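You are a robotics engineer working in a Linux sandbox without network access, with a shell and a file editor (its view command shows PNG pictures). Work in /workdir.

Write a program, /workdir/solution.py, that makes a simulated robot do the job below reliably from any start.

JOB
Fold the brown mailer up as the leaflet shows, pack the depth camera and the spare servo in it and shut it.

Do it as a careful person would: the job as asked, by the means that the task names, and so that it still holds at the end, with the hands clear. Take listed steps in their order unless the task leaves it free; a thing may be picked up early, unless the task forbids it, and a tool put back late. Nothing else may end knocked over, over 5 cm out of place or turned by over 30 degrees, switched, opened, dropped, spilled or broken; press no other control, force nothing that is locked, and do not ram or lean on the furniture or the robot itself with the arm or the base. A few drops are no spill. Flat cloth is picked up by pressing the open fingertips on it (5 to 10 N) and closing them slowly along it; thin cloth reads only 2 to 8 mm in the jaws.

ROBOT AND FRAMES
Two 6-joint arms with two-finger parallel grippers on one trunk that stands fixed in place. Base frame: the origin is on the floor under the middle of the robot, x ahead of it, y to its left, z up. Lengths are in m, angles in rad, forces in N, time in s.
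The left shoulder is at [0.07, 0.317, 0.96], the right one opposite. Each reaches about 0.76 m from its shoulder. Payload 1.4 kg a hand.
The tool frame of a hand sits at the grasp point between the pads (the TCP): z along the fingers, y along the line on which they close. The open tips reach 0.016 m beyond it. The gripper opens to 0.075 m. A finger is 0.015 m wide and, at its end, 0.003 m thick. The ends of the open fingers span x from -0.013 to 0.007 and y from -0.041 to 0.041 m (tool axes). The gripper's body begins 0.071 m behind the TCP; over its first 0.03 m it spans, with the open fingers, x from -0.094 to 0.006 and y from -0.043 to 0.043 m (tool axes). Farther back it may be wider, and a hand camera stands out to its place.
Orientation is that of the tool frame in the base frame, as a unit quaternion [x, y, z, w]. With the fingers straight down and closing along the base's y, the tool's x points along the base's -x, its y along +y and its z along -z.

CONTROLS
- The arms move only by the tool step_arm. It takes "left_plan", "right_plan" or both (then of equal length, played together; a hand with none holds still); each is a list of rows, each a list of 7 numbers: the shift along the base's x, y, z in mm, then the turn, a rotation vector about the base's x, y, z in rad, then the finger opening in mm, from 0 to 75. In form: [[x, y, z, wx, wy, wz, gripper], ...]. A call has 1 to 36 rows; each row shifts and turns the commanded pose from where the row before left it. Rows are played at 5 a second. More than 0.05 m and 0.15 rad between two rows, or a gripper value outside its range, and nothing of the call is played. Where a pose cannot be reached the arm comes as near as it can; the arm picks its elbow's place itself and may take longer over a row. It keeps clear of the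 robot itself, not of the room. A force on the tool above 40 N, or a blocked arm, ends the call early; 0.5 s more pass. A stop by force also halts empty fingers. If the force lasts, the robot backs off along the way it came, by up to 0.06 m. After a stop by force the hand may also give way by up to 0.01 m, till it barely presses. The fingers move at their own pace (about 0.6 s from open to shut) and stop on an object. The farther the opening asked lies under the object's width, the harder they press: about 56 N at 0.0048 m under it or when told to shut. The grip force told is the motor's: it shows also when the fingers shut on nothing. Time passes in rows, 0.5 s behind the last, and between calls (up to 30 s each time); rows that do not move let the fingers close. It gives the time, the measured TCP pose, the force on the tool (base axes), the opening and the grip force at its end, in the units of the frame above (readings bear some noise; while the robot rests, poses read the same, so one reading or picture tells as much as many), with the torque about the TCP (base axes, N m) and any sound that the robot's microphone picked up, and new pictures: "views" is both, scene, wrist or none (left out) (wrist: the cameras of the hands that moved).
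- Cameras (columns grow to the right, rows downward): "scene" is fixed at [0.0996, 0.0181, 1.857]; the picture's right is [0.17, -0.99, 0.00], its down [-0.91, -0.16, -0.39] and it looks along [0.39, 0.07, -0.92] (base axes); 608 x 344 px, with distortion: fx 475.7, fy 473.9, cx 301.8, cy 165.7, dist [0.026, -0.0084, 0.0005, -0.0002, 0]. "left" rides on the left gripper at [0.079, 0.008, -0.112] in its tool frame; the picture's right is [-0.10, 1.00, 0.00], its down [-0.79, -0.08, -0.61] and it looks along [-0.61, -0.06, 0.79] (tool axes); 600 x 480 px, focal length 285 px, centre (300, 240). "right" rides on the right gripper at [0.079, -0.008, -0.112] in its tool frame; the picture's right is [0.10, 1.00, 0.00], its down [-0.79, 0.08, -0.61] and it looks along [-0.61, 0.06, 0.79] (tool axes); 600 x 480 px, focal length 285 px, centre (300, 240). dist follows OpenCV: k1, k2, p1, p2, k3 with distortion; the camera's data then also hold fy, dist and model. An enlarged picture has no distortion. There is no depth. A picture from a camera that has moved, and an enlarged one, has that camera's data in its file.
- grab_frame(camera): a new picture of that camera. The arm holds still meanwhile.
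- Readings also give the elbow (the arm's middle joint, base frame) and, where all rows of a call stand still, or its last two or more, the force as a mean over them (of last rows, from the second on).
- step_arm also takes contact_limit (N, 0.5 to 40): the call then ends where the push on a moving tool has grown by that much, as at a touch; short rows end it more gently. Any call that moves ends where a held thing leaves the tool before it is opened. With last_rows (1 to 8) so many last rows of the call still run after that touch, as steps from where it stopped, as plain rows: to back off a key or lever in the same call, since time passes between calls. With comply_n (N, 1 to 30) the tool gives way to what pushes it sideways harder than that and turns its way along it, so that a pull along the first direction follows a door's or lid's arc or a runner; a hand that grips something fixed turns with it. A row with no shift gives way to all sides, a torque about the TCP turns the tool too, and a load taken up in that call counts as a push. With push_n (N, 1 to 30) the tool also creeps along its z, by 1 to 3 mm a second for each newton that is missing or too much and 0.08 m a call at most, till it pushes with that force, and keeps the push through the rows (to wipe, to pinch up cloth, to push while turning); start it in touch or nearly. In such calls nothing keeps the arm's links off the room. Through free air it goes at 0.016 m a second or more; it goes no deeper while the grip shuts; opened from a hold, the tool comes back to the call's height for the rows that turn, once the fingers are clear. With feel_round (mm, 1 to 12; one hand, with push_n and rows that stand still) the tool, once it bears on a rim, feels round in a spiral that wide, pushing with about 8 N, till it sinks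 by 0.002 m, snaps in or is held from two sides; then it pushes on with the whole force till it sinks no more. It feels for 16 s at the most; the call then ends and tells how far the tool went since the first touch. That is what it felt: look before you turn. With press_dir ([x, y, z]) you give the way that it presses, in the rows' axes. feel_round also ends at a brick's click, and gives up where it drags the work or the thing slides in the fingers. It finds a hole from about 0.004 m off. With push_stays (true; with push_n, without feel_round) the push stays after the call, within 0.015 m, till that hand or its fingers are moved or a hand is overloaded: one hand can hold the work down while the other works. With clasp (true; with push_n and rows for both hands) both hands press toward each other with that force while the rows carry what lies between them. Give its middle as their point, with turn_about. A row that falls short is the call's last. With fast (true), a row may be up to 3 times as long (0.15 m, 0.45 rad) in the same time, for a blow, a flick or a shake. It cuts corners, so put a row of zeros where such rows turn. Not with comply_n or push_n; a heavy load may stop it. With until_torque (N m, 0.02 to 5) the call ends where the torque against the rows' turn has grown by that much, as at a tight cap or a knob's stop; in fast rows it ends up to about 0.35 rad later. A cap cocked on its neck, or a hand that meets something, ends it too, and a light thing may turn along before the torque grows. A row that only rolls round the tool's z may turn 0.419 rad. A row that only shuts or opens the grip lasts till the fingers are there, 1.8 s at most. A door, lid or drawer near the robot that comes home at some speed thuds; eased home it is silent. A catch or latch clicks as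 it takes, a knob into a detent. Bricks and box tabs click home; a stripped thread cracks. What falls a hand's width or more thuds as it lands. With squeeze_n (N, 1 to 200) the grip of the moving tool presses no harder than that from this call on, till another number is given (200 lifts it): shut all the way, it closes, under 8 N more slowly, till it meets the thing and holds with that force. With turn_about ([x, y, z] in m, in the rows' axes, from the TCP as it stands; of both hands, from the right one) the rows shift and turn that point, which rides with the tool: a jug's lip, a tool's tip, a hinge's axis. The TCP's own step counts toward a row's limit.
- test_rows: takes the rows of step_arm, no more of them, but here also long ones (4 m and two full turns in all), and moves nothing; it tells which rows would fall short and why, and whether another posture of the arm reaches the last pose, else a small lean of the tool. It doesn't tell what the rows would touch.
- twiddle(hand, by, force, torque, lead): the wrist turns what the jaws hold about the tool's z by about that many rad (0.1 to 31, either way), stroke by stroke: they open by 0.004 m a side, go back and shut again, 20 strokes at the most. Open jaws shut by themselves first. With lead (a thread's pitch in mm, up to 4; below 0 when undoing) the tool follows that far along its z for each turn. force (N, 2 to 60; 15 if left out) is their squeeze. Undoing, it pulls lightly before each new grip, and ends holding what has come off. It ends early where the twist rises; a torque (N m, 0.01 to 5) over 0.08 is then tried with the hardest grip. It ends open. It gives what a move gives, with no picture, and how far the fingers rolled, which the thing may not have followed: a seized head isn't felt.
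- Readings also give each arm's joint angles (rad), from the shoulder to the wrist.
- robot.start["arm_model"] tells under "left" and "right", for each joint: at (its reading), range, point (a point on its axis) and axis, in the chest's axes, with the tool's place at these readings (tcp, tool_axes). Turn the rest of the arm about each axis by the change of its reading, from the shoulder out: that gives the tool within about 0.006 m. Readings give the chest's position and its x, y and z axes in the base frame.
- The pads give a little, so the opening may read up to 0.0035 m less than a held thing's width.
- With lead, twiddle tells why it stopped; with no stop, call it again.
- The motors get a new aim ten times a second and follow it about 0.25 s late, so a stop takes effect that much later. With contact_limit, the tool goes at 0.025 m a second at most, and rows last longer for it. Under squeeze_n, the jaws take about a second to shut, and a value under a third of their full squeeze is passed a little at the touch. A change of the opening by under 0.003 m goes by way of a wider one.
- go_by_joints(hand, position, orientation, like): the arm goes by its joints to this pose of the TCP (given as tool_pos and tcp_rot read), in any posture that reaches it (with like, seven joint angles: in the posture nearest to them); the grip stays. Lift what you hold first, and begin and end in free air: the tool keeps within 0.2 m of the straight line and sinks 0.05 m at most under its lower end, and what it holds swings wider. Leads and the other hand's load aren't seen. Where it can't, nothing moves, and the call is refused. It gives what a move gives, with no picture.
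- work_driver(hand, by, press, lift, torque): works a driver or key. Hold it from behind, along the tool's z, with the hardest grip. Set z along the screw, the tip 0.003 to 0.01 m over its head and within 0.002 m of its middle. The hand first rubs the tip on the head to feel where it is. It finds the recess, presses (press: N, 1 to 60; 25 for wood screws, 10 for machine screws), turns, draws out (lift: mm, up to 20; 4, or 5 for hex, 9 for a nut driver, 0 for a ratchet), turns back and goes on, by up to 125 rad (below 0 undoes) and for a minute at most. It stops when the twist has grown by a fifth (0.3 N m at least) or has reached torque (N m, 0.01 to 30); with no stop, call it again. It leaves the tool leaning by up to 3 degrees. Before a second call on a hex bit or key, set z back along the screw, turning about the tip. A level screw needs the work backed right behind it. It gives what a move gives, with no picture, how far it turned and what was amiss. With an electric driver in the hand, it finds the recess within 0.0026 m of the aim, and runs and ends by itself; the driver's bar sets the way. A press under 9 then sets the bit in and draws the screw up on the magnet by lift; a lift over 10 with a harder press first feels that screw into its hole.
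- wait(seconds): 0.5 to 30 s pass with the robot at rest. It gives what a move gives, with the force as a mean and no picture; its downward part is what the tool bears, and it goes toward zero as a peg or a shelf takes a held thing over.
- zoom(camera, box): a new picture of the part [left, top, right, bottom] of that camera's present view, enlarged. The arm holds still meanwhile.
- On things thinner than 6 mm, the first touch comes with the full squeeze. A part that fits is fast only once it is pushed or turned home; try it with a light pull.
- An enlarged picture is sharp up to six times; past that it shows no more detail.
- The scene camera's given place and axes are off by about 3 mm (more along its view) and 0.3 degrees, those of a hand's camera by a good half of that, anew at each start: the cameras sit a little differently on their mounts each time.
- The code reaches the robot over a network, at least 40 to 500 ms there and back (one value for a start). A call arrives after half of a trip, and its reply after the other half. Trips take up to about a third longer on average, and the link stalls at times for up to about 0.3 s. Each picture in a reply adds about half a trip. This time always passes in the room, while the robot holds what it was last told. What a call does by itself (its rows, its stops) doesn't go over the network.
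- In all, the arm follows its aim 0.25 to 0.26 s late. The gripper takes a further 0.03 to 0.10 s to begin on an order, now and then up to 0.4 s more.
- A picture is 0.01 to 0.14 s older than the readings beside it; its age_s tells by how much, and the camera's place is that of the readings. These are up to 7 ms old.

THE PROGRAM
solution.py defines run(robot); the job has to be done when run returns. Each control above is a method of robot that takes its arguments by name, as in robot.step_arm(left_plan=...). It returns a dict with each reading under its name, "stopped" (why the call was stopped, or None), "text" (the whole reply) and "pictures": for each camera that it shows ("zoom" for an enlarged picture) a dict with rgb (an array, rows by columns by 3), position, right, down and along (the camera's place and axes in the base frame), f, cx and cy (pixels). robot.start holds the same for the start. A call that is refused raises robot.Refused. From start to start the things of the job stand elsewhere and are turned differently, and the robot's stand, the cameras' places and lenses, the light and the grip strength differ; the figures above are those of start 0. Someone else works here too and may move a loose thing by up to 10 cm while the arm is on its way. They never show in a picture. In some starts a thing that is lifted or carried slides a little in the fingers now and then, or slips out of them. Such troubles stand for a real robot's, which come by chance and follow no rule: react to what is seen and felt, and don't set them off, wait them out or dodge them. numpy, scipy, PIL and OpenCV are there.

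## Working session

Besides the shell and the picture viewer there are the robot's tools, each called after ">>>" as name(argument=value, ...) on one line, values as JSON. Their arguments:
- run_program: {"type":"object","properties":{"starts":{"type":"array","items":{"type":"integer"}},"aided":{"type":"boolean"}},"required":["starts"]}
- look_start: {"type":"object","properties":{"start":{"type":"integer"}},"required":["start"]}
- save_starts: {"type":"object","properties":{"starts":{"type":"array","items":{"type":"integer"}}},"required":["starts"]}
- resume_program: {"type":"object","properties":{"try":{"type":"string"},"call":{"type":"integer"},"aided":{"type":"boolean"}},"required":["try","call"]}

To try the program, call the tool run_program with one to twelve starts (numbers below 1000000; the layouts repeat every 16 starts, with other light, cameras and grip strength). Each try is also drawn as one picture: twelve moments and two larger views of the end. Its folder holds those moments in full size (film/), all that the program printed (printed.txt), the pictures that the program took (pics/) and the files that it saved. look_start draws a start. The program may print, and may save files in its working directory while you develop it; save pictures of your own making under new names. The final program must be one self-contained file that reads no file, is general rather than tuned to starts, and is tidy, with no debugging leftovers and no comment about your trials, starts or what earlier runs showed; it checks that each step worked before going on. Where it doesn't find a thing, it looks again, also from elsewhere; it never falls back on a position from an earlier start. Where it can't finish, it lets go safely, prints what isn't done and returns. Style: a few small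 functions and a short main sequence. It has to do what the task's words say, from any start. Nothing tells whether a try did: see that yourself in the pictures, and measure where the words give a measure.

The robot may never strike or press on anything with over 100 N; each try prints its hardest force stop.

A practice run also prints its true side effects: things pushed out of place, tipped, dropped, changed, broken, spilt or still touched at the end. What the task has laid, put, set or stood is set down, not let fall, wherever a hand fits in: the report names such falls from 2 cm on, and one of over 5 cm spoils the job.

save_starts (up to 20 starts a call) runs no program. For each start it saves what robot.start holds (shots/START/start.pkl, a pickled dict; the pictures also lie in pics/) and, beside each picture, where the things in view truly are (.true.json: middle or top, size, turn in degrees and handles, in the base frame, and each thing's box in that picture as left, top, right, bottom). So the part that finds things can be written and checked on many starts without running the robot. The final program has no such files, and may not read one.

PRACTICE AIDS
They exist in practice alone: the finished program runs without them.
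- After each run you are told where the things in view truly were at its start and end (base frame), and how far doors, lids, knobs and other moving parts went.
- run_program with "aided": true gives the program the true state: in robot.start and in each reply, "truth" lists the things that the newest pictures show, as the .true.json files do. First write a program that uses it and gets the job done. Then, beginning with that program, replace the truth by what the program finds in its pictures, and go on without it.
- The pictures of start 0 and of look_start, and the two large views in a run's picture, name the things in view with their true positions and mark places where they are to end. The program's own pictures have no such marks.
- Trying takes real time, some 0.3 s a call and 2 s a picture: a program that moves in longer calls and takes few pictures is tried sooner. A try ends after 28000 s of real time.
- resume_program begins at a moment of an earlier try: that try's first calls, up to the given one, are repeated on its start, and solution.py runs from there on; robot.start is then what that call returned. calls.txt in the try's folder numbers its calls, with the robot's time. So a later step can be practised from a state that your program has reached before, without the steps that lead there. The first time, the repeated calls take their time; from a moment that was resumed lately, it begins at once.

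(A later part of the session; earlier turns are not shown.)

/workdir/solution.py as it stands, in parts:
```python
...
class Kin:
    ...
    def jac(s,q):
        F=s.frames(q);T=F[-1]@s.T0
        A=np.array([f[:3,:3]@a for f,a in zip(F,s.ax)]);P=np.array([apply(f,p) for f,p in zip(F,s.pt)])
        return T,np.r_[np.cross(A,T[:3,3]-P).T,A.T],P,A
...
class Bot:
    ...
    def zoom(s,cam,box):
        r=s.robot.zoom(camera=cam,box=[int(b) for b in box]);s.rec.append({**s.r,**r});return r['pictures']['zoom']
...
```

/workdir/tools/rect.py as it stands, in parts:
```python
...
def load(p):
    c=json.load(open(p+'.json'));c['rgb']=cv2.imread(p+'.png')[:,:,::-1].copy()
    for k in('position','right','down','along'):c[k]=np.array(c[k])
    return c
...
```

```bash
cd /workdir && cat > src/a_math.py <<'E'
"""Folds the mailer, packs the depth camera and the servo, and shuts the lid.

Lengths are in mm and angles in degrees. Poses are 4 x 4 matrices.
"""
import cv2
import numpy as np
from scipy.optimize import least_squares
from scipy.spatial.transform import Rotation

X, Y, Z = np.eye(3)
inv = np.linalg.inv
norm = np.linalg.norm


class Failed(Exception):
    """A step could not be done."""


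# ---------------------------------------------------------------- geometry

def sin(degrees):
    return np.sin(np.radians(degrees))


def cos(degrees):
    return np.cos(np.radians(degrees))


def heading(vector):
    return np.degrees(np.arctan2(vector[1], vector[0]))


def wrap(degrees, period=360):
    return (degrees + period / 2) % period - period / 2


def unit(vector):
    vector = np.asarray(vector, float)
    return vector / (norm(vector, axis=-1, keepdims=True) + 1e-12)


def pose(place=(0, 0, 0), rotation=np.eye(3)):
    result = np.eye(4)
    result[:3, :3], result[:3, 3] = rotation, place
    return result


def rotation(vector):
    """The rotation matrix of a rotation vector in degrees."""
    return cv2.Rodrigues(np.radians(np.asarray(vector, float)))[0]


def turn(axis, degrees, about=(0, 0, 0)):
    matrix = rotation(unit(axis) * degrees)
    return pose(about - matrix @ about, matrix)


def nudge(six):
    """The pose made of three shifts and a rotation vector."""
    return pose(six[:3], rotation(six[3:]))


def difference(to, start):
    """The shift and the rotation vector that lead from one pose to another."""
    spin = Rotation.from_matrix(to[:3, :3] @ start[:3, :3].T).as_rotvec(degrees=True)
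    return np.r_[to[:3, 3] - start[:3, 3], spin]


def moved(start, six):
    """The reverse of difference."""
    return pose(start[:3, 3] + six[:3], rotation(six[3:]) @ start[:3, :3])


def apply(transform, points):
    return np.asarray(points, float) @ transform[:3, :3].T + transform[:3, 3]


def axes(z, x):
    """The rotation whose z axis is z and whose x axis lies nearest to x."""
    z = unit(z)
    x = unit(x - z * (z @ x))
    return np.c_[x, np.cross(z, x), z]
E
cat > src/b_arm.py <<'E'


# ---------------------------------------------------------------- arms

JOINTS = [0, 1, 3, 4, 5, 6]
LINK_MASSES = (1.3, 0.9, 0.45, 0.35, 0.6)
SAG_PER_NM = np.array([0, 0.07, 0.13, 0.35, 0.35, 0])
# Usual size of an arm's errors: joint zeros, camera mount, arm mount.
ERROR_SPREAD = np.array([1, 1, 1, 2, 2, 2, 2, 1.5, 2, 0.2, 0.2, 0.2, 12, 12, 4, 0.6, 0.6, 0.6])


class Arm:
    """One arm: the model that the robot reports, and that model's errors as learnt from pictures."""

    def __init__(self, start, name):
        model = start["arm_model"][name]
        chest = np.array(start["chest position"]) * 1000
        self.name = name
        self.zero = np.degrees(model["at"])[JOINTS]
        self.range = np.degrees(model["range"])[JOINTS]
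        self.points = np.array(model["point"])[JOINTS] * 1000 + chest
        self.axes = unit(np.array(model["axis"])[JOINTS])
        tool = np.array(model["tool_axes"])
        self.tool = pose(np.array(model["tcp"]) * 1000 + chest, axes(tool[2], tool[0]))
        self.error = np.zeros(len(ERROR_SPREAD))
        self.read(start)
        self.mount = inv(self.reading) @ camera_pose(start["pictures"][name])
        self.resync()
        self.grip = float(np.clip(self.opening, 0, 75))

    def read(self, reply):
        self.reading = pose(np.array(reply[self.name + "_tool_pos"]) * 1000,
                            Rotation.from_quat(reply[self.name + "_tcp_rot"]).as_matrix())
        self.joints = self.solve(self.reading, np.degrees(reply[self.name + "_joint angles"])[JOINTS])
        self.force = np.array(reply.get(self.name + "_mean force", reply[self.name + "_wrist_force"]))
        self.opening = reply[self.name + "_opening"] * 1000

    def resync(self):
        """Take the measured pose as the commanded one, as the robot does after a stop."""
        self.command, self.aim_joints, self.aim = self.reading, self.joints, self.pose

    def chain(self, joints):
        """The tool's pose and each joint's point and axis at these joint angles."""
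        frame, points, directions = np.eye(4), [], []
        for point, axis, angle in zip(self.points, self.axes, joints - self.zero):
            points.append(apply(frame, point))
            directions.append(frame[:3, :3] @ axis)
            frame = frame @ turn(axis, angle, point)
        return frame @ self.tool, np.array(points), np.array(directions)

    def solve(self, target, joints):
        """The joint angles, near the given ones, at which the model puts the tool at the target."""
        scale = np.r_[np.full(3, np.degrees(1 / 200)), np.ones(3)]
        for _ in range(40):
            tool, points, directions = self.chain(joints)
            miss = difference(target, tool) * scale
            if abs(miss).max() < 0.005:
                break
            jacobian = np.r_[np.cross(directions, tool[:3, 3] - points).T / 200, directions.T]
            step = np.linalg.solve(jacobian.T @ jacobian + 1e-3 * np.eye(6), jacobian.T @ miss)
            joints = joints + step * min(1, 25 / abs(step).max())
        return joints

    def sag(self, joints):
        """How far the joints give under the arm's weight, which the motors don't see."""
        tool, points, directions = self.chain(joints)
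        centres = [points[1:3].mean(0), points[2:4].mean(0), points[4], points[5], apply(tool, (-44, 0, -90))]
        torque = np.zeros(6)
        for link, (centre, mass) in enumerate(zip(centres, LINK_MASSES), 2):
            torque[:link] += mass * 9.81e-3 * (np.cross(Z, centre - points) * directions).sum(1)[:link]
        return torque * SAG_PER_NM

    def true_pose(self, joints, error):
        mounting = pose(self.points[0]) @ nudge(error[12:]) @ pose(-self.points[0])
        return mounting @ self.chain(joints + error[:6] + self.sag(joints))[0]

    def true_camera(self, joints, error):
        return self.true_pose(joints, error) @ moved(self.mount, error[6:12])

    @property
    def pose(self):
        return self.true_pose(self.joints, self.error)

    def row_to(self, target, grip):
        """The step_arm row that takes the true tool from its last aim to the target."""
        mounting = pose(self.points[0]) @ nudge(self.error[12:]) @ pose(-self.points[0])
        joints = self.solve(inv(mounting) @ target, self.aim_joints) - self.error[:6]
        joints = joints - self.sag(joints)
        command = self.chain(joints)[0]
        step = difference(command, self.command)
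        self.command, self.aim_joints, self.aim, self.grip = command, joints, target, grip
        return [*map(float, step[:3]), *map(float, np.radians(step[3:])), float(grip)]


class Rig:
    """Both arms and the cameras."""

    def __init__(self, robot):
        self.robot = robot
        self.left, self.right = self.arms = Arm(robot.start, "left"), Arm(robot.start, "right")

    def move(self, paths, speed=30, spin=7, rest=0, **options):
        """Lead the arms along their paths, side by side; tell whether they got to the end.

        A path is a list of poses, each alone or paired with a finger opening.
        speed and spin are the largest shift and turn of a row; rest adds rows that stand still.
        """
        rows = {arm: [] for arm in paths}
        last = {arm: (arm.aim, arm.grip) for arm in paths}
        for index in range(max(map(len, paths.values()))):
            stops = {arm: path[min(index, len(path) - 1)] for arm, path in paths.items()}
            stops = {arm: stop if isinstance(stop, tuple) else (stop, last[arm][1]) for arm, stop in stops.items()}
            steps = {arm: difference(stops[arm][0], last[arm][0]) for arm in paths}
            count = max(int(max(norm(step[:3]) / speed, norm(step[3:]) / spin) + 0.999) or 1 for step in steps.values())
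            for arm, (start, grip) in last.items():
                rows[arm] += [(moved(start, steps[arm] * part), grip + (stops[arm][1] - grip) * part)
                              for part in np.arange(1, count + 1) / count]
            last = stops
        for arm in paths:
            rows[arm] += [last[arm]] * rest
        return all(self.play({arm: rows[arm][first:first + 36] for arm in paths}, options)
                   for first in range(0, max(map(len, rows.values())), 36))

    def play(self, rows, options):
        plans = {arm.name + "_plan": [arm.row_to(*row) for row in rows[arm]] for arm in rows}
        self.reply = self.robot.step_arm(**plans, **options)
        for arm in self.arms:
            arm.read(self.reply)
        if self.reply["stopped"] or "out of reach" in self.reply["text"]:
            for arm in rows:
                arm.resync()
            return False
        return True

    def look(self, arm):
        picture = self.robot.grab_frame(camera=arm.name)["pictures"][arm.name]
        return View(picture, arm.true_camera(arm.joints, arm.error))
E
cat > src/c_model.py <<'E'


# ---------------------------------------------------------------- the mailer

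TABLE = 740
CARD = 3


def die_cut():
    """The panels of the flat blank: parent, a point of the crease, the way away from it, outline.

    The origin is the middle of the floor panel; y leads to the lid and x to the right.
    Panels that come in pairs are named (name, side), with side -1 for left and 1 for right.
    """
    def both(half):
        return half + [(-x, y) for x, y in half[::-1] if x]

    panels = {
        "floor": (None, None, None, both([(83.3, -51.5), (83.3, 51.5)])),
        "front": ("floor", -51.5 * Y, -Y, both([(0, -101), (6, -103), (10.5, -111.8), (80, -111.8), (80, -51.5)])),
        "back": ("floor", 51.5 * Y, Y, both([(80, 51.5), (80, 112.5)])),
        "lid": ("back", 112.5 * Y, Y, both([(72.5, 112.5), (72.5, 212.9)])),
        "flap": ("lid", 212.9 * Y, Y,
                 both([(67.2, 212.9), (67.2, 244), (66, 251.5), (61.3, 258.7), (54, 264), (45, 266)])),
    }
    ear = [(80, 54.5), (122.5, 54.5), (126.5, 58.5), (126.5, 94), (102, 108.5), (80, 110)]
    pairs = {
        "front ear": ("front", 80, [(x, -y) for x, y in ear[::-1]]),
        "back ear": ("back", 80, ear),
        "outer": ("floor", 83.3, [(83.3, -52.7), (144.2, -52.7), (144.2, 52.7), (83.3, 52.7)]),
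        "top": ("outer", 144.2, [(144.2, -48.6), (151, -48.3), (151, 48.3), (144.2, 48.6)]),
        "inner": ("top", 151, [(151, -48.3), (209, -45.3), (209, -10), (212, -9), (212, 9), (209, 10),
                               (209, 45.3), (151, 48.3)]),
        "wing": ("lid", 71.7, [(72.5, 115), (80, 116), (87, 119), (97, 125), (107.5, 135), (116, 145.5),
                               (123.3, 157), (123.3, 186.5), (72.5, 204.5)]),
    }
    for side in (-1, 1):
        for name, (parent, crease, outline) in pairs.items():
            panels[name, side] = (parent if parent in panels else (parent, side), side * crease * X, side * X,
                                  [(side * x, y) for x, y in outline][::side])
    return panels


PANELS = die_cut()
NAMES = list(PANELS)
MAP_ORIGIN = np.array([-220, -120])


def panel_maps():
    """For each panel a map of the flat blank, two pixels to the mm, that marks where it lies."""
    maps = np.zeros((len(PANELS), 800, 880), np.uint8)
    for image, (_, _, _, outline) in zip(maps, PANELS.values()):
        cv2.fillPoly(image, [np.round((np.array(outline) - MAP_ORIGIN) * 2).astype(np.int32)], 1)
    return maps.astype(bool)


def rim_points():
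    """Points along all panels' outlines: the panel's number, the point, the way out of the panel."""
    rim = []
    for number, (_, _, _, outline) in enumerate(PANELS.values()):
        corners = np.c_[outline, np.zeros(len(outline))]
        for start, end in zip(corners, np.roll(corners, -1, 0)):
            length, along = norm(end - start), unit(end - start)
            if length > 11:
                rim += [(number, start + along * way, np.cross(along, Z))
                        for way in np.linspace(2.5, length - 2.5, int(length / 4))]
    return [np.array(column) for column in zip(*rim)]


PANEL_MAPS = panel_maps()
RIM_PANEL, RIM_POINT, RIM_OUTWARD = rim_points()


class Mailer:
    """Where the mailer lies and how far each panel is folded."""

    def __init__(self, place, folds=()):
        self.pose = place
        self.folds = {**dict.fromkeys(NAMES[1:], 0.0), **dict(folds)}

    def folded(self, folds):
        return Mailer(self.pose, {**self.folds, **folds})

    def frames(self):
        """For each panel, the pose that takes points of the flat blank to where they are now."""
        frames = {"floor": self.pose}
        for name in NAMES[1:]:
            parent, crease, away, _ = PANELS[name]
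            frames[name] = frames[parent] @ turn((away[1], -away[0], 0), self.folds[name], crease + Z * CARD / 2)
        return frames

    def first_hit(self, origin, rays):
        """The number of the panel that each ray meets first, or -1."""
        hit, nearest = np.full(len(rays), -1), np.full(len(rays), np.inf)
        for number, frame in enumerate(self.frames().values()):
            start, along = apply(inv(frame), origin), rays @ frame[:3, :3]
            for face in (0, CARD):
                distance = (face - start[2]) / (along[:, 2] + 1e-12)
                spot = (start[:2] + along[:, :2] * distance[:, None] - MAP_ORIGIN) * 2 + 0.5
                column, row = np.clip(spot, 0, (879, 799)).astype(int).T
                met = PANEL_MAPS[number, row, column] & (distance > 0) & (distance < nearest)
                hit[met], nearest[met] = number, distance[met]
        return hit
E
python3 - <<'E'
import pickle,numpy as np,cv2,json,glob
# colour statistics for card and table in all cameras
for f in('a_math','c_model'):exec(open(f'/workdir/src/{f}.py').read())
np.set_printoptions(precision=2,suppress=True,linewidth=200)
for s in [*range(17),18,34,50]:
    d=pickle.load(open(f'/workdir/shots/{s}/start.pkl','rb'));out=[]
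    for cam,c in d['pictures'].items():
        im=cv2.GaussianBlur(c['rgb'].astype('f4'),(0,0),1.2).reshape(-1,3)
        ch=(im[:,0]-im[:,2])/(im[:,0]+im[:,2]+20)
        tb=ch<-0.11;cd=(ch>0.1)
        g=(abs(ch)<0.09)&(im.sum(1)>200)
        f=lambda m:'%5.2f %3d'%(np.median(ch[m]),np.median(im[m,1])) if m.sum()>1500 else '    -    '
        out.append(cam[0]+' '+f(tb)+'|'+f(cd)+'|'+f(g))
    print('%2d'%s,'   '.join(out))
E
```

```text
 0 s -0.19 133| 0.16 168|-0.01 159   r -0.13 146| 0.20 155| 0.06 171   l -0.18 146| 0.16 200|-0.01 164
 1 s -0.15 121| 0.20 138| 0.01 150   r -0.14 159| 0.20 170| 0.02 141   l -0.18 139| 0.18 166|-0.01 161
 2 s -0.19 125| 0.18 162|-0.01 164   r -0.18 159| 0.16 197| 0.01 164   l -0.17 135| 0.16 177| 0.00 123
 3 s -0.16 149| 0.18 193| 0.01 138   r -0.17 175| 0.15 216| 0.01 191   l -0.16 150| 0.15 187|-0.00 139
 4 s -0.15 151| 0.19 152| 0.01 142   r -0.15 164| 0.18 180| 0.01 140   l -0.14 151| 0.18 176| 0.01 162
 5 s -0.18 134| 0.18 149|-0.00 151   r -0.14 171| 0.18 178| 0.01 138   l -0.15 143| 0.20 172| 0.02 144
 6 s -0.15 128| 0.22 143| 0.04 131   r -0.14 158| 0.20 181| 0.02 164   l -0.14 137| 0.21 165| 0.02 182
 7 s -0.16 129| 0.21 138| 0.02 139   r -0.15 194| 0.17 218|-0.00 144   l -0.19 144| 0.16 174|-0.01 156
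 8 s -0.12 114| 0.14 135| 0.07 158   r -0.12 137| 0.24 173|-0.03 157   l -0.13 139| 0.22 162| 0.04 157
 9 s -0.16 149| 0.20 158| 0.01 120   r -0.13 149| 0.21 160| 0.04 120   l -0.15 159| 0.20 188| 0.02 130
10 s -0.15 144| 0.19 142| 0.03 146   r -0.13 164| 0.19 177| 0.03 144   l -0.14 168| 0.19 193| 0.02 188
11 s -0.17 154| 0.19 186| 0.01 129   r -0.14 154| 0.20 203| 0.04 122   l -0.17 137| 0.18 184| 0.01 133
12 s -0.16 158| 0.17 158|-0.01 149   r -0.12 184| 0.22 207| 0.04 162   l     -    | 0.26 170|-0.06 158
13 s -0.21 107| 0.16 144|-0.02 162   r -0.19 137| 0.16 173| 0.00 173   l -0.19 150| 0.14 184|-0.04 157
14 s -0.15 114| 0.22 146| 0.03 139   r -0.12 135| 0.24 171| 0.08 156   l -0.13 151| 0.21 197| 0.03 154
15 s -0.18 157| 0.16 208|-0.01 167   r -0.21 163| 0.12 223|-0.03 188   l -0.21 135| 0.13 180|-0.03 160
16 s -0.23 127| 0.12 165|-0.06 134   r -0.16 179| 0.15 196| 0.03 182   l -0.17 147| 0.16 185|-0.00 165
18 s -0.14 147| 0.20 178| 0.03 164   r -0.14 162| 0.18 193| 0.04 160   l -0.14 148| 0.18 192| 0.03 117
34 s -0.17 138| 0.18 170| 0.00 143   r -0.18 141| 0.18 174| 0.01 146   l -0.16 156| 0.19 198| 0.01 161
50 s -0.14 144| 0.19 180| 0.03 150   r -0.13 156| 0.16 186| 0.05 154   l -0.12 145| 0.18 184| 0.04 158
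```

```bash
cd /workdir && cat > src/d_vision.py <<'E'


# ---------------------------------------------------------------- seeing

def camera_pose(picture):
    return pose(np.array(picture["position"]) * 1000, axes(picture["along"], np.array(picture["right"])))


class View:
    """A picture with its camera's pose. warmth is about 1 on card, -1 on the table and 0 on grey."""

    def __init__(self, picture, place=None):
        self.pose = camera_pose(picture) if place is None else place
        self.focal = np.array([picture["f"], picture.get("fy", picture["f"])])
        self.centre = np.array([picture["cx"], picture["cy"]]) - 0.5
        self.bend = np.array(picture.get("dist", (0, 0)))[:2]
        self.rgb = cv2.GaussianBlur(picture["rgb"].astype(np.float32), (0, 0), 0.7)
        self.size = np.array(self.rgb.shape[1::-1])
        red, _, blue = cv2.split(cv2.GaussianBlur(self.rgb, (0, 0), 0.8))
        hue = (red - blue) / (red + blue + 20)
        warm, cold = hue[hue > 0.1], hue[hue < -0.08]
        cast = (np.median(warm) + np.median(cold)) / 2 if min(len(warm), len(cold)) > 2000 else 0.015
        self.warmth = ((hue - cast) / 0.17).astype(np.float32)

    def project(self, points, place=None):
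        local = apply(inv(self.pose if place is None else place), points)
        flat = local[..., :2] / np.maximum(local[..., 2:], 1)
        square = np.minimum((flat ** 2).sum(-1, keepdims=True), 1)
        return flat * (1 + self.bend[0] * square + self.bend[1] * square ** 2) * self.focal + self.centre

    def rays(self, pixels):
        flat = (np.asarray(pixels, float) - self.centre) / self.focal
        square = np.minimum((flat ** 2).sum(-1, keepdims=True), 1)
        flat = flat / (1 + self.bend[0] * square + self.bend[1] * square ** 2)
        return unit(np.concatenate([flat, np.ones_like(square)], -1) @ self.pose[:3, :3].T)

    def shows(self, pixels, margin=4):
        return ((pixels > margin) & (pixels < self.size - 1 - margin)).all(-1)


def sample(image, pixels):
    pixels = pixels.astype(np.float32)
    return cv2.remap(image, pixels[..., 0], pixels[..., 1], cv2.INTER_LINEAR)


class Outline:
    """Those points of the mailer's rims that should stand against the table, and where a picture has them."""

    def __init__(self, view, mailer, reach):
        self.view, eye = view, view.pose[:3, 3]
        frames = np.array(list(mailer.frames().values()))
        upper = np.array([apply(inv(frame), eye)[2] > CARD / 2 for frame in frames])
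        self.panel, self.point = RIM_PANEL, RIM_POINT + np.outer(upper[RIM_PANEL], Z * CARD)
        pixel = view.project(self.places(frames))
        along = unit(view.project(self.places(frames, np.cross(Z, RIM_OUTWARD))) - pixel)
        normal = np.c_[along[:, 1], -along[:, 0]]
        normal *= np.sign(((view.project(self.places(frames, RIM_OUTWARD)) - pixel) * normal).sum(1))[:, None]
        other_face = view.project(self.places(frames, np.outer(1 - 2 * upper[RIM_PANEL], Z * CARD)))
        cut = np.clip(((other_face - pixel) * normal).sum(1), 0, 15)
        free = (view.shows(pixel) & (mailer.first_hit(eye, view.rays(pixel - 3 * normal)) == self.panel)
                & (mailer.first_hit(eye, view.rays(pixel + (cut + 5)[:, None] * normal)) < 0))
        self.expected = self.panel[free]
        offset, found = self.search(pixel, normal, cut, reach)
        kept = free & found
        self.panel, self.point, self.normal = self.panel[kept], self.point[kept], normal[kept]
        self.pixel = (pixel + normal * offset[:, None])[kept]

    def places(self, frames, offset=0):
        frames = frames[self.panel]
        return np.einsum("nij,nj->ni", frames[:, :3, :3], self.point + offset) + frames[:, :3, 3]

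    def search(self, pixel, normal, cut, reach):
        """Along each normal, the step from card to the table or to the dark cut edge before it."""
        steps = np.arange(-reach - 1, reach + 1.1, 0.5)
        line = pixel[:, None] + normal[:, None] * steps[:, None]
        red, _, blue = np.moveaxis(sample(self.view.rgb, line), -1, 0)
        fall = -np.gradient(np.where(cut[:, None] > 1.5, red, 1.5 * (red - blue)), axis=1)
        fits = ((sample(self.view.warmth, line - 2.5 * normal[:, None]) > 0.4)
                & (sample(self.view.warmth, line + (cut + 4)[:, None, None] * normal[:, None]) < -0.45))
        best = (fall * fits)[:, 1:-1].argmax(1) + 1
        before, peak, after = (fall[np.arange(len(best)), best + shift] for shift in (-1, 0, 1))
        fine = np.clip((before - after) / np.minimum(2 * (before - 2 * peak + after), -1e-6), -1, 1)
        return steps[best] + fine / 2, (peak > 3) & fits[np.arange(len(best)), best]

    def misses(self, frames, place=None):
        return ((self.view.project(self.places(frames), place) - self.pixel) * self.normal).sum(1)


def locate_camera(view, mailer):
    """Correct a view's pose by the mailer's outline; give the covariance of the result, or None."""
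    start, frames, change = view.pose, np.array(list(mailer.frames().values())), np.zeros(6)
    for reach in (40, 25, 15, 8, 5, 4):
        outline = Outline(view, mailer, reach)
        if len(outline.panel) < 30:
            return None
        fit = least_squares(lambda six: np.r_[outline.misses(frames, moved(start, six)), six[:3] / 30, six[3:] / 10],
                            change, loss="cauchy", f_scale=reach / 8)
        change, view.pose = fit.x, moved(start, fit.x)
    return inv(fit.jac.T @ fit.jac) if np.median(abs(fit.fun)) < 0.4 else None


def learn_errors(arm, sightings):
    """Fit the arm's errors to sightings: joint angles, the camera's true pose and its covariance."""
    play = np.diag([0.5, 0.5, 0.5, 0.12, 0.12, 0.12]) ** 2
    weights = [inv(np.linalg.cholesky(covariance + play)) for _, _, covariance in sightings]

    def misses(error):
        return np.concatenate([error / ERROR_SPREAD] + [weight @ difference(arm.true_camera(joints, error), seen)
                                                        for (joints, seen, _), weight in zip(sightings, weights)])

    arm.error = least_squares(misses, arm.error, x_scale=ERROR_SPREAD, loss="soft_l1", f_scale=2.5).x
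    arm.aim = arm.true_pose(arm.aim_joints, arm.error)


def refit(mailer, views, loose=(), reaches=(25, 12, 6, 4)):
    """The mailer moved on the table, and its loose panels turned, to match the pictures."""
    def changed(change):
        return Mailer(mailer.pose @ nudge([*change[:2], 0, 0, 0, change[2]]), mailer.folds).folded(
            {name: mailer.folds[name] + angle for name, angle in zip(loose, change[3:])})

    def misses(change):
        frames = np.array(list(changed(change).frames().values()))
        return np.concatenate([change / 15] + [outline.misses(frames) for outline in outlines])

    change = np.zeros(3 + len(loose))
    for reach in reaches:
        outlines = [Outline(view, changed(change), reach) for view in views]
        change = least_squares(misses, change, loss="cauchy", f_scale=reach / 6).x
    return changed(change)
E
cat > tools/lib.py <<'E'
import sys,pickle,glob,os,json
for _f in sorted(glob.glob('/workdir/src/[a-x]_*.py')):exec(compile(open(_f).read(),_f,'exec'))
np.set_printoptions(precision=1,suppress=True,linewidth=200)
def tbox(r):
    t=[x for x in r['truth'] if x['name']=='brown mailer'][0]
    return pose([t['centre'][0]*1000,t['centre'][1]*1000,740])@turn(Z,t['yaw'])
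def load(p): return pickle.load(open(p,'rb'))
def grid(I,cols,out='v/a.png',scale=1):
    h=max(i.shape[0] for i in I);w=max(i.shape[1] for i in I);M=np.zeros((h*-(-len(I)//cols),w*cols,3),np.uint8)
    for k,i in enumerate(I):M[k//cols*h:k//cols*h+i.shape[0],k%cols*w:k%cols*w+i.shape[1]]=np.clip(i,0,255)
    if scale!=1:M=cv2.resize(M,None,fx=scale,fy=scale,interpolation=cv2.INTER_AREA)
    cv2.imwrite('/workdir/'+out,M[:,:,::-1])
E
cat > tools/t1.py <<'E'
exec(open('tools/lib.py').read())
import time
for s in(11,1,13,5):
    rec=load(f'runs/013_start{s}/rec.pkl');M=Mailer(tbox(rec[0]))
    for h in('left','right'):
        a=Arm(rec[0],h);S=[];t=time.time();E={}
        for r in rec[1:]:
            if h not in r['pictures']:continue
            a.read(r);v=View(r['pictures'][h],a.true_camera(a.joints,a.error));c=locate_camera(v,M)
            if c is None:continue
            S.append((a.joints,v.pose,c));learn_errors(a,S);E[len(S)]=a.error
        d=lambda n:np.array([difference(a.true_pose(q,E[n]),a.true_pose(q,a.error))[:3] for q,_,_ in S])
        print(s,h[0],len(S),'%.1fs'%(time.time()-t),a.error,*[np.sqrt((d(n)**2).mean(0)) for n in(4,8)],np.std([difference(a.true_camera(q,a.error),p) for q,p,_ in S],0).round(2))
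E
python3 tools/t1.py
```

```text
11 l 14 11.6s [-0.  -1.5  0.8  2.9  1.4  1.7 -2.5  0.6 -2.1  0.1 -0.1 -0.  15.2 -7.  -3.   0.2 -0.3  0. ] [0.9 1.2 0.8] [0.5 0.4 0.4] [0.6 0.7 0.5 0.1 0.1 0.1]
11 r 14 10.7s [ 0.7 -1.3 -0.3  2.7  1.4 -0.1 -3.5  1.1  2.4  0.1 -0.  -0.  12.5  0.8 -5.8 -0.5 -0.3  0.3] [0.5 0.2 1.5] [0.1 0.3 0.1] [0.6 0.7 0.6 0.1 0.1 0.1]
1 l 14 14.5s [-0.1 -1.1  0.   0.2 -1.5  2.4  0.2 -0.7  1.  -0.   0.   0.   5.   3.  -0.1  0.3 -0.   0. ] [0.5 0.7 0.1] [0.3 0.2 0.3] [0.6 0.5 0.4 0.1 0.1 0.2]
1 r 14 11.4s [ 0.1 -1.  -0.1  1.5  1.3 -0.3 -1.4 -0.2 -0.6  0.1 -0.1  0.   6.6  4.5 -4.2 -0.3 -0.4  0. ] [0.9 0.6 0.7] [0.2 0.4 0.3] [1.  0.8 0.9 0.2 0.1 0.1]
13 l 14 10.7s [ 0.2 -1.8  0.2  1.   1.2  0.7  3.4 -0.3 -2.6 -0.1  0.1  0.   7.1 -3.5 -1.5  0.4  0.3 -0.1] [0.1 1.3 0.6] [0.2 0.  0.2] [0.6 0.6 0.5 0.1 0.1 0.1]
13 r 14 12.9s [-0.  -1.3 -0.4 -2.3 -1.  -1.7  0.3 -0.5 -0.7  0.1  0.1  0.  -8.6  0.9 -3.4 -0.3 -0.4 -0. ] [0.6 0.5 0.2] [0.1 0.4 0.5] [0.8 0.8 0.6 0.1 0.1 0.1]
5 l 14 11.5s [ 0.6 -1.3  0.3  0.1  1.  -1.7 -0.4  1.9  1.  -0.1  0.2 -0.   7.2 -1.7 -0.9  0.5 -0.1 -0.2] [0.1 0.4 1. ] [0.1 0.1 0.4] [0.5 0.5 0.4 0.1 0.1 0.2]
5 r 14 9.8s [-0.2 -0.8 -0.1  0.5  1.3 -0.9  1.7 -0.8  1.7 -0.3  0.2  0.   1.4  6.2 -2.  -0.6 -0.5 -0.1] [0.5 0.5 0.9] [0.1 0.5 0.6] [0.9 0.6 0.5 0.2 0.1 0.1]
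```

```bash
cd /workdir && cat > src/y_dev.py <<'E'


# ================= DEV ONLY
import pickle,copy,traceback
np.set_printoptions(precision=1,suppress=True,linewidth=200)
def log(*a):
    with open('log.txt','a') as f: print(*a,file=f)
SHORT={'left lid wing':'Lw','right lid wing':'Rw','lid':'lid','tuck flap':'flap','back wall':'B','front wall':'F','left back ear':'LB','right back ear':'RB','left front ear':'LF','right front ear':'RF','left outer wall':'Lo','right outer wall':'Ro','left wall top':'Lt','right wall top':'Rt','left inner wall':'Li','right inner wall':'Ri'}
LONG={'lid':'lid','flap':'flap','B':'back','F':'front',**{a+k:(n,s) for a,s in(('L',-1),('R',1)) for k,n in dict(w='wing',B='back ear',F='front ear',o='outer',t='top',i='inner').items()}}
def tbox(r):
    t=[x for x in r['truth'] if x['name']=='brown mailer'][0]
    return pose([t['centre'][0]*1000,t['centre'][1]*1000,740])@turn(Z,t['yaw'])
def tang(r): return {SHORT[x['name'][13:]]:int(x['now']) for x in r.get('truth',[]) if 'now' in x and x['name'][13:] in SHORT}
class Proxy:
    def __init__(s,robot,n=0): s.robot=robot;s.start=s.last=robot.start;s.n=n;s.Refused=robot.Refused;s.rec=[];s.time=robot.start.get('time',0)
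    def __getattr__(s,k):
        def f(**kw):
            s.n+=1;r=getattr(s.robot,k)(**kw);s.last=r;s.time=r.get('time',s.time)
            ex=[l for l in r['text'].split('\n') if l and not any(k in l for k in('tool_pos','tcp_rot','force:','moment','opening','joint angles','elbow','chest','time:','joints allow'))]
            if ex and k not in('zoom','grab_frame'):log(s.n,'!!',' '.join(ex)[:230])
            return r
        return f
class G: pass
def tmailer(): return Mailer(tbox(G.p.last),{LONG[k]:v for k,v in tang(G.p.last).items()})
def st(tag,B,*arms,at=(1,0,16)):
    r=G.p.last;t=[x for x in r.get('truth',[]) if x['name']=='brown mailer']
    o=[G.p.n,tag]
    for a in arms:o+=[a.name[0],apply(inv(B)@a.pose,at),'F',(a.force@B[:3,:3]).round().astype(int),'g%.1f'%a.opening]
    if t:
        d=difference(tbox(r),B);o+=['| d(%.0f %.0f %.0f) z%d t%d'%(*(d[:3]@B[:3,:3])[:2],d[5],t[0]['centre'][2]*1000-741,t[0]['tilt'])]
    log(*o,' '.join(f'{k}={v}' for k,v in sorted(tang(r).items()) if v))
def snap(B,at=(0,0,30),r=170):
    c=G.scene;u=c.project(apply(B,at));d=r*c.focal[0]/norm(apply(B,at)-c.pose[:3,3])
    box=np.r_[u-[d,d*.57],u+[d,d*.57]].round().astype(int).clip(0,[608,344,608,344])
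    G.p.zoom(camera='scene',box=box.tolist());log(G.p.n,'snap')
_look=Rig.look
def look(self,arm):
    pic=self.robot.grab_frame(camera=arm.name)["pictures"][arm.name];P=arm.true_camera(arm.joints,arm.error)
    G.p.rec.append(dict(n=G.p.n,pic=pic,pose=P,arm=arm.name,joints=arm.joints,tool=arm.pose,opening=arm.opening,truth=G.p.last.get('truth',[])))
    return View(pic,P)
Rig.look=look
def checkpoint(name,rig,**state):
    rig.move({rig.left:[rig.left.aim]})
    pickle.dump(dict(n=G.p.n,arms=[a.__dict__ for a in rig.arms],scene=G.scenepic,state=state),open('ck_%s.pkl'%name,'wb'));log(G.p.n,'== CK',name,'t=%.0f'%G.p.time)
def run(robot):
    ck=pickle.loads(bytes.fromhex(RESUME)) if RESUME else None
    G.p=Proxy(robot,ck['n'] if ck else 0)
    G.scenepic=ck['scene'] if ck else {**robot.start['pictures']['scene'],'rgb':np.zeros((4,4,3),np.uint8)}
    G.scene=View(G.scenepic)
    if ck:
        rig=Rig.__new__(Rig);rig.robot=G.p;rig.left,rig.right=rig.arms=Arm.__new__(Arm),Arm.__new__(Arm)
        for a,d in zip(rig.arms,ck['arms']):a.__dict__=d
    else: rig=Rig(G.p)
    try: experiment(rig,STAGE,**(ck['state'] if ck else {}))
    except Exception: log(traceback.format_exc()[-900:]);print('EXC')
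    finally: pickle.dump(G.p.rec,open('rec.pkl','wb'));log('end t=%.0f'%G.p.time)
E
cat > tools/build.py <<'E'
#!/usr/bin/env python3
"""build.py EXP [RUN STAGE]"""
import sys,glob,pickle,re
os_=__import__('os');os_.chdir('/workdir')
src=''.join(open(f).read() for f in sorted(glob.glob('src/[a-y]_*.py')))+open(f'exp/{sys.argv[1]}.py').read()
if len(sys.argv)>2:
    run=glob.glob(f'runs/{sys.argv[2]}')[0];b=open(f'{run}/ck_{sys.argv[3]}.pkl','rb').read()
    print('resume',run[5:],'call',pickle.loads(b)['n']);src+=f'\nSTAGE={sys.argv[3]!r}\nRESUME={b.hex()!r}\n'
else: src+='\nSTAGE=None\nRESUME=None\n'
compile(src,'s','exec');open('solution.py','w').write(src)
E
mkdir -p exp; cat > exp/cal.py <<'E'
def survey_poses(arm,B,n):
    rng=np.random.default_rng(1);sg=1 if arm.name=='left' else -1;out=[]
    while len(out)<n:
        p=np.array([B[0,3]+rng.uniform(-50,90),B[1,3]+sg*rng.uniform(120,170),rng.uniform(800,870)])
        az=-sg*rng.uniform(20,120);t=rng.uniform(0,55)
        T=pose(p,axes([cos(az)*sin(t),sin(az)*sin(t),-cos(t)],np.array([-cos(az),-sin(az),0])))@turn(Z,rng.uniform(-100,100))
        q=arm.solve(T,arm.zero)
        if abs(difference(arm.chain(q)[0],T)).max()<.1 and (q>arm.range[:,0]+9).all() and (q<arm.range[:,1]-9).all() and q[2]>55 and apply(T,[-44,0,-200])[0]>220:out.append((q[5],T))
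    return [T for _,T in sorted(out,key=lambda a:a[0])]
def experiment(rig,stage):
    M=Mailer(tbox(rig.robot.start));S={a:[] for a in rig.arms}
    P={a:survey_poses(a,M.pose,9) for a in rig.arms}
    for i in range(9):
        rig.move({a:[(P[a][i],75)] for a in rig.arms},speed=45,spin=8,rest=3)
        for a in rig.arms:
            v=rig.look(a);c=locate_camera(v,M)
            if c is not None:S[a].append((a.joints,v.pose,c))
    for a in rig.arms:learn_errors(a,S[a]);log(len(S[a]),a.error)
    D=axes(-Z,-X)
    rig.move({rig.left:[pose([330,250,880],D)],rig.right:[pose([330,-250,880],D)]},rest=2)
    checkpoint('cal',rig,B=M.pose)
E
python3 tools/build.py cal
```

```text
(no output)
```

>>> run_program(starts=[11,13], aided=true)

```text
start 11: the program ran to its end; ended at 38 s after 29 calls; force stops 0; side effects: none; picture: runs/014_start11/film.png
truly, at the start (base frame, m): brown mailer middle [0.416, -0.017, 0.741], turned -96.0 degrees; depth camera middle [0.358, -0.314, 0.749], turned -64.0 degrees; brown mailer inside top [0.42, -0.017, 0.743], turned -96.0 degrees; spare servo middle [0.383, 0.296, 0.75], turned 124.0 degrees; brown mailer left front ear middle [0.347, 0.094, 0.741], turned to -0.0 degrees (shut 90.0, open 0.0); brown mailer left outer wall middle [0.429, 0.097, 0.741], turned to -0.0 degrees (shut 90.0, open 0.0); brown mailer front wall middle [0.335, -0.008, 0.741], turned to 0.0 degrees (shut 90.0, open 0.0); brown mailer left wall top middle [0.432, 0.13, 0.741], turned to -0.0 degrees (shut 90.0, open 0.0); brown mailer left inner wall middle [0.436, 0.163, 0.741], turned to -0.0 degrees (shut 90.0, open 0.0); brown mailer right front ear middle [0.325, -0.11, 0.741], turned to -0.0 degrees (shut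 90.0, open 0.0); brown mailer left back ear middle [0.508, 0.076, 0.741], turned to 0.0 degrees (shut 90.0, open 0.0); brown mailer right outer wall middle [0.404, -0.13, 0.741], turned to -0.0 degrees (shut 90.0, open 0.0); brown mailer right wall top middle [0.4, -0.164, 0.741], turned to -0.0 degrees (shut 90.0, open 0.0); brown mailer back wall middle [0.498, -0.026, 0.741], turned to -0.0 degrees (shut 90.0, open 0.0); brown mailer right inner wall middle [0.397, -0.196, 0.741], turned to -0.0 degrees (shut 90.0, open 0.0); brown mailer right back ear middle [0.485, -0.127, 0.741], turned to 0.0 degrees (shut 90.0, open 0.0)
truly, at the end (base frame, m): brown mailer middle [0.416, -0.017, 0.741], turned -96.0 degrees; depth camera middle [0.358, -0.314, 0.749], turned -64.0 degrees; brown mailer inside top [0.42, -0.017, 0.743], turned -96.0 degrees; spare servo middle [0.383, 0.296, 0.75], turned 124.0 degrees; brown mailer right inner wall middle [0.397, -0.196, 0.741], turned to -0.0 degrees (shut 90.0, open 0.0); brown mailer right wall top middle [0.4, -0.164, 0.741], turned to -0.0 degrees (shut 90.0, open 0.0); brown mailer left inner wall middle [0.436, 0.163, 0.741], turned to -0.0 degrees (shut 90.0, open 0.0); brown mailer right front ear middle [0.325, -0.11, 0.741], turned to -0.0 degrees (shut 90.0, open 0.0); brown mailer right outer wall middle [0.404, -0.13, 0.741], turned to -0.0 degrees (shut 90.0, open 0.0); brown mailer left wall top middle [0.432, 0.13, 0.741], turned to -0.0 degrees (shut 90.0, open 0.0); brown mailer left front ear middle [0.347, 0.094, 0.741], turned to -0.0 degrees (shut 90.0, open 0.0); brown mailer left outer wall middle [0.429, 0.097, 0.741], turned to -0.0 degrees (shut 90.0, open 0.0); brown mailer right back ear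 middle [0.485, -0.127, 0.741], turned to 0.0 degrees (shut 90.0, open 0.0); brown mailer front wall middle [0.335, -0.008, 0.741], turned to 0.0 degrees (shut 90.0, open 0.0); brown mailer left back ear middle [0.508, 0.076, 0.741], turned to 0.0 degrees (shut 90.0, open 0.0); brown mailer right lid wing middle [0.568, -0.128, 0.741], turned to 0.0 degrees (shut 90.0, open 0.0)
truly, parts that move: brown mailer left front ear turns from 90 (shut) to 0 (open) degrees: -0 at the start, -0 to -0 on the way, -0 at the end; brown mailer left outer wall turns from 90 (shut) to 0 (open) degrees: -0 at the start, -0 to -0 on the way, -0 at the end; brown mailer front wall turns from 90 (shut) to 0 (open) degrees: 0 at the start, 0 to 0 on the way, 0 at the end; brown mailer left wall top turns from 90 (shut) to 0 (open) degrees: -0 at the start, -0 to -0 on the way, -0 at the end; brown mailer left inner wall turns from 90 (shut) to 0 (open) degrees: -0 at the start, -0 to -0 on the way, -0 at the end; brown mailer right front ear turns from 90 (shut) to 0 (open) degrees: -0 at the start, -0 to -0 on the way, -0 at the end; brown mailer left back ear turns from 90 (shut) to 0 (open) degrees: 0 at the start, 0 to 0 on the way, 0 at the end; brown mailer right outer wall turns from 90 (shut) to 0 (open) degrees: -0 at the start, -0 to -0 on the way, -0 at the end

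start 13: the program ran to its end; ended at 39 s after 29 calls; force stops 0; side effects: none; picture: runs/014_start13/film.png
truly, at the start (base frame, m): brown mailer middle [0.406, 0.044, 0.741], turned -89.0 degrees; depth camera middle [0.596, -0.143, 0.749], turned 156.0 degrees; brown mailer inside top [0.41, 0.044, 0.743], turned -89.0 degrees; spare servo middle [0.51, 0.295, 0.75], turned 0.0 degrees; brown mailer left inner wall middle [0.402, 0.225, 0.741], turned to -0.0 degrees (shut 90.0, open 0.0); brown mailer right inner wall middle [0.409, -0.137, 0.741], turned to -0.0 degrees (shut 90.0, open 0.0); brown mailer left wall top middle [0.403, 0.192, 0.741], turned to -0.0 degrees (shut 90.0, open 0.0); brown mailer right wall top middle [0.408, -0.104, 0.741], turned to -0.0 degrees (shut 90.0, open 0.0)
truly, at the end (base frame, m): brown mailer middle [0.406, 0.044, 0.741], turned -89.0 degrees; depth camera middle [0.596, -0.143, 0.749], turned 156.0 degrees; brown mailer inside top [0.41, 0.044, 0.743], turned -89.0 degrees; spare servo middle [0.51, 0.295, 0.75], turned 0.0 degrees; brown mailer left inner wall middle [0.402, 0.225, 0.741], turned to -0.0 degrees (shut 90.0, open 0.0); brown mailer left wall top middle [0.403, 0.192, 0.741], turned to -0.0 degrees (shut 90.0, open 0.0); brown mailer left front ear middle [0.323, 0.145, 0.741], turned to -0.0 degrees (shut 90.0, open 0.0); brown mailer left outer wall middle [0.404, 0.158, 0.741], turned to -0.0 degrees (shut 90.0, open 0.0); brown mailer right inner wall middle [0.409, -0.137, 0.741], turned to -0.0 degrees (shut 90.0, open 0.0); brown mailer right wall top middle [0.408, -0.104, 0.741], turned to -0.0 degrees (shut 90.0, open 0.0); brown mailer left back ear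 middle [0.484, 0.148, 0.741], turned to 0.0 degrees (shut 90.0, open 0.0); brown mailer right front ear middle [0.327, -0.06, 0.741], turned to -0.0 degrees (shut 90.0, open 0.0); brown mailer right outer wall middle [0.408, -0.07, 0.741], turned to -0.0 degrees (shut 90.0, open 0.0); brown mailer front wall middle [0.324, 0.042, 0.741], turned to 0.0 degrees (shut 90.0, open 0.0); brown mailer right back ear middle [0.488, -0.057, 0.741], turned to 0.0 degrees (shut 90.0, open 0.0); brown mailer back wall middle [0.488, 0.045, 0.741], turned to -0.0 degrees (shut 90.0, open 0.0)
truly, parts that move: brown mailer left inner wall turns from 90 (shut) to 0 (open) degrees: -0 at the start, -0 to -0 on the way, -0 at the end; brown mailer right inner wall turns from 90 (shut) to 0 (open) degrees: -0 at the start, -0 to -0 on the way, -0 at the end; brown mailer left wall top turns from 90 (shut) to 0 (open) degrees: -0 at the start, -0 to -0 on the way, -0 at the end; brown mailer right wall top turns from 90 (shut) to 0 (open) degrees: -0 at the start, -0 to -0 on the way, -0 at the end; brown mailer right outer wall turns from 90 (shut) to 0 (open) degrees: -0 at the start, -0 to -0 on the way, -0 at the end; brown mailer right back ear turns from 90 (shut) to 0 (open) degrees: 0 at the start, 0 to 0 on the way, 0 at the end; brown mailer left outer wall turns from 90 (shut) to 0 (open) degrees: -0 at the start, -0 to -0 on the way, -0 at the end; brown mailer left back ear turns from 90 (shut) to 0 (open) degrees: 0 at the start, 0 to 0 on the way, 0 at the end
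```

```bash
cd /workdir && cat >> src/y_dev.py <<'E'
def hand(B,p,z,x,at=(1,0,16)): return B@pose(p,axes(z,np.array(x,float)))@pose(-np.array(at,float))
E
cat > exp/e1.py <<'E'
def experiment(rig,stage,B):
    a=rig.left;lean=25
    z=np.array([sin(lean),0,-cos(lean)])
    R=axes(z,-X);s=np.sign(R[1,1])   # tool y*s points to +y box: inner finger
    def P(h,roll,g,y=-44,x=-40):
        p=np.array([x,y,h]);return B@turn(-X,roll,p)@pose(p,R)@pose(-np.array([6.5,s*g/2,16]))
    rig.move({a:[(P(40,0,72),72),P(10,0,72)]},rest=2);st('above',B,a)
    for top in(30,45,60):
        rig.move({a:[(P(-8,0,72),72)]},speed=3,rest=2);st('press',B,a,at=(6.5,s*36,16));st('  B',B,a,at=(6.5,-s*36,16))
        rig.move({a:[(P(-8,0,68),50)]},rest=5,squeeze_n=13);st('sq',B,a,at=(6.5,s*a.opening/2,16));st('  B',B,a,at=(6.5,-s*a.opening/2,16))
        for roll in range(15,top+1,15):
            rig.move({a:[P(-8,roll,66)]},spin=5,rest=0);st('roll%d'%roll,B,a,at=(6.5,s*a.opening/2,16));st('  B',B,a,at=(6.5,-s*a.opening/2,16))
        rig.look(a)
        rig.move({a:[(a.aim,75)]},rest=3);st('open',B,a)
        rig.move({a:[P(40,top,75)]},rest=3);st('up',B,a)
        if tang(G.p.last).get('F',0)>5:break
        rig.move({a:[(P(10,0,72),72)]},rest=2)
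    snap(B)
    checkpoint('e1',rig,B=B)
E
python3 tools/build.py e1 014_start13 cal
```

```text
resume 014_start13 call 29
```

>>> resume_program(try="014_start13", call=29, aided=true)

```text
start 13: the program ran to its end; ended at 88 s after 30 calls; force stops 0; side effects: mailer is still touched; picture: runs/015_start13/film.png
truly, at the start (base frame, m): brown mailer middle [0.406, 0.044, 0.741], turned -89.0 degrees; depth camera middle [0.596, -0.143, 0.749], turned 156.0 degrees; brown mailer inside top [0.41, 0.044, 0.743], turned -89.0 degrees; spare servo middle [0.51, 0.295, 0.75], turned 0.0 degrees; brown mailer left inner wall middle [0.402, 0.225, 0.741], turned to -0.0 degrees (shut 90.0, open 0.0); brown mailer right inner wall middle [0.409, -0.137, 0.741], turned to -0.0 degrees (shut 90.0, open 0.0); brown mailer left wall top middle [0.403, 0.192, 0.741], turned to -0.0 degrees (shut 90.0, open 0.0); brown mailer right wall top middle [0.408, -0.104, 0.741], turned to -0.0 degrees (shut 90.0, open 0.0)
truly, at the end (base frame, m): brown mailer middle [0.388, 0.041, 0.741], turned -87.0 degrees; depth camera middle [0.596, -0.143, 0.749], turned 156.0 degrees; brown mailer inside top [0.392, 0.041, 0.743], turned -87.0 degrees; spare servo middle [0.51, 0.295, 0.75], turned 0.0 degrees; brown mailer left front ear middle [0.302, 0.139, 0.742], turned to 0.1 degrees (shut 90.0, open 0.0); brown mailer front wall middle [0.306, 0.037, 0.742], turned to 0.6 degrees (shut 90.0, open 0.0); brown mailer left outer wall middle [0.382, 0.155, 0.741], turned to 0.1 degrees (shut 90.0, open 0.0); brown mailer left wall top middle [0.38, 0.188, 0.742], turned to 0.0 degrees (shut 90.0, open 0.0); brown mailer left inner wall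 middle [0.378, 0.221, 0.742], turned to 0.0 degrees (shut 90.0, open 0.0); brown mailer right front ear middle [0.312, -0.066, 0.742], turned to 0.5 degrees (shut 90.0, open 0.0); brown mailer left back ear middle [0.463, 0.147, 0.742], turned to 0.0 degrees (shut 90.0, open 0.0); brown mailer back wall middle [0.47, 0.045, 0.742], turned to -0.0 degrees (shut 90.0, open 0.0); brown mailer right outer wall middle [0.393, -0.073, 0.742], turned to 0.1 degrees (shut 90.0, open 0.0); brown mailer right inner wall middle [0.397, -0.14, 0.742], turned to -0.1 degrees (shut 90.0, open 0.0); brown mailer right wall top middle [0.395, -0.107, 0.742], turned to -0.1 degrees (shut 90.0, open 0.0); brown mailer right back ear middle [0.473, -0.057, 0.742], turned to 0.5 degrees (shut 90.0, open 0.0)
truly, parts that move: brown mailer left inner wall turns from 90 (shut) to 0 (open) degrees: -0 at the start, -0 to -0 on the way, 0 at the end; brown mailer right inner wall turns from 90 (shut) to 0 (open) degrees: -0 at the start, -0.1 to -0 on the way, -0.1 at the end; brown mailer left wall top turns from 90 (shut) to 0 (open) degrees: -0 at the start, -0 to -0 on the way, 0 at the end; brown mailer right wall top turns from 90 (shut) to 0 (open) degrees: -0 at the start, -0.1 to -0 on the way, -0.1 at the end; brown mailer right outer wall turns from 90 (shut) to 0 (open) degrees: -0 at the start, -0 to 0.6 on the way, 0.1 at the end; brown mailer right back ear turns from 90 (shut) to 0 (open) degrees: 0 at the start, 0 to 0.5 on the way, 0.5 at the end; brown mailer left outer wall turns from 90 (shut) to 0 (open) degrees: -0 at the start, -0 to 0.9 on the way, 0.1 at the end; brown mailer left back ear turns from 90 (shut) to 0 (open) degrees: 0 at the start, 0 to 0 on the way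, 0 at the end
```

```bash
cd /workdir; ls -d runs/* | tail -1; cat $(ls -d runs/* | tail -1)/log.txt
```

```text
runs/015_start13
30 above l [-38.3 -79.7  11.1] F [0 0 2] g72.2 | d(0 0 0) z0 t0 
31 press l [-45.1 -45.9  -1.8] F [-6 -6 30] g71.4 | d(0 0 0) z0 t0 
31   B l [ -44.2 -117.9   -1. ] F [-6 -6 30] g71.4 | d(0 0 0) z0 t0 
32 sq l [-45.8 -45.7  -2.5] F [-7 -9 30] g67.1 | d(0 0 0) z0 t0 
32   B l [ -44.8 -112.8   -2.2] F [-7 -9 30] g67.1 | d(0 0 0) z0 t0 
33 roll15 l [-43.  -46.7   1.2] F [-3  2 21] g49.5 | d(1 -1 0) z0 t0 
33   B l [-41.8 -94.7  13.4] F [-3  2 21] g49.5 | d(1 -1 0) z0 t0 
34 roll30 l [-43.  -46.1   2.6] F [-3  2 14] g49.5 | d(1 -1 0) z0 t0 
34   B l [-41.4 -89.3  26.7] F [-3  2 14] g49.5 | d(1 -1 0) z0 t0 
36 open l [-36.8 -75.6  23.1] F [-3  1 18] g74.1 | d(1 -1 0) z0 t0 
37 up l [-34.7 -75.7  58.1] F [ 0  1 -3] g74.5 | d(1 -1 0) z1 t0 
39 press l [-41.4 -47.5  -2. ] F [-7 -8 30] g71.0 | d(1 -1 0) z0 t0 
39   B l [ -41.6 -119.5   -0.7] F [-7 -8 30] g71.0 | d(1 -1 0) z0 t0 
40 sq l [-42.2 -46.7  -1.4] F [-5 -7 30] g65.9 | d(1 -1 0) z0 t0 
40   B l [ -42.1 -112.6   -0.9] F [-5 -7 30] g65.9 | d(1 -1 0) z0 t0 
41 roll15 l [-39.1 -48.1   1.7] F [-1  2 16] g51.5 | d(2 -2 0) z0 t0 
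41   B l [-38.4 -97.8  15.1] F [-1  2 16] g51.5 | d(2 -2 0) z0 t0 
42 roll30 l [-39.3 -49.    2.7] F [-2 -1 14] g49.9 | d(2 -2 0) z0 t0 
42   B l [-38.5 -92.3  27.5] F [-2 -1 14] g49.9 | d(2 -2 0) z0 t0 
43 roll45 l [-39.2 -48.8   3.6] F [-2 -4  8] g50.3 | d(2 -3 0) z1 t0 
43   B l [-38.3 -84.1  39.4] F [-2 -4  8] g50.3 | d(2 -3 0) z1 t0 
45 open l [-33.  -71.6  33.9] F [0 1 5] g74.5 | d(2 -4 1) z0 t0 
46 up l [-33.6 -68.1  65.9] F [ 1  5 -2] g74.9 | d(2 -4 1) z1 t0 
48 press l [-41.9 -46.   -1.4] F [-5 -6 30] g71.4 | d(2 -4 1) z0 t0 
48   B l [ -41.9 -118.    -0.5] F [-5 -6 30] g71.4 | d(2 -4 1) z0 t0 
49 sq l [-42.2 -46.3  -2.4] F [-7 -9 30] g69.8 | d(2 -3 1) z0 t0 
49   B l [ -42.1 -116.1   -1.4] F [-7 -9 30] g69.8 | d(2 -3 1) z0 t0 
50 roll15 l [-39.6 -46.4   1.5] F [-1  3 19] g52.6 | d(3 -4 1) z0 t0 
50   B l [-38.7 -97.2  15. ] F [-1  3 19] g52.6 | d(3 -4 1) z0 t0 
51 roll30 l [-39.5 -48.9   2.8] F [-2  0 11] g50.3 | d(3 -5 1) z0 t0 
51   B l [-38.6 -92.4  28.1] F [-2  0 11] g50.3 | d(3 -5 1) z0 t0 
52 roll45 l [-39.3 -47.7   3.8] F [-1 -2  6] g50.3 | d(3 -5 1) z0 t0 
52   B l [-37.9 -83.2  39.5] F [-1 -2  6] g50.3 | d(3 -5 1) z0 t0 
53 !! left hand out of reach, approached as far as the arm can: row 2 (row 2: joint 4 at its end (1 is at the shoulder); short by 0.004 m and 0.087 rad)
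53 roll60 l [-39.  -49.2   4.1] F [-3 -6 10] g49.9 | d(3 -7 1) z0 t0 
53   B l [-38.1 -81.2  42.4] F [-3 -6 10] g49.9 | d(3 -7 1) z0 t0 
55 open l [-28.  -63.3  32.3] F [ -4 -10  18] g73.3 | d(7 -2 1) z0 t0 
56 !! left hand out of reach, approached as far as the arm can: row 1 (row 1: joint 4 at its end (1 is at the shoulder); short by 0.022 m and 0.087 rad)
56 up l [-27.9 -63.5  32.6] F [-4 -2 18] g73.3 | d(7 -2 1) z0 t0 
58 snap
59 == CK e1 t=88
end t=88
```

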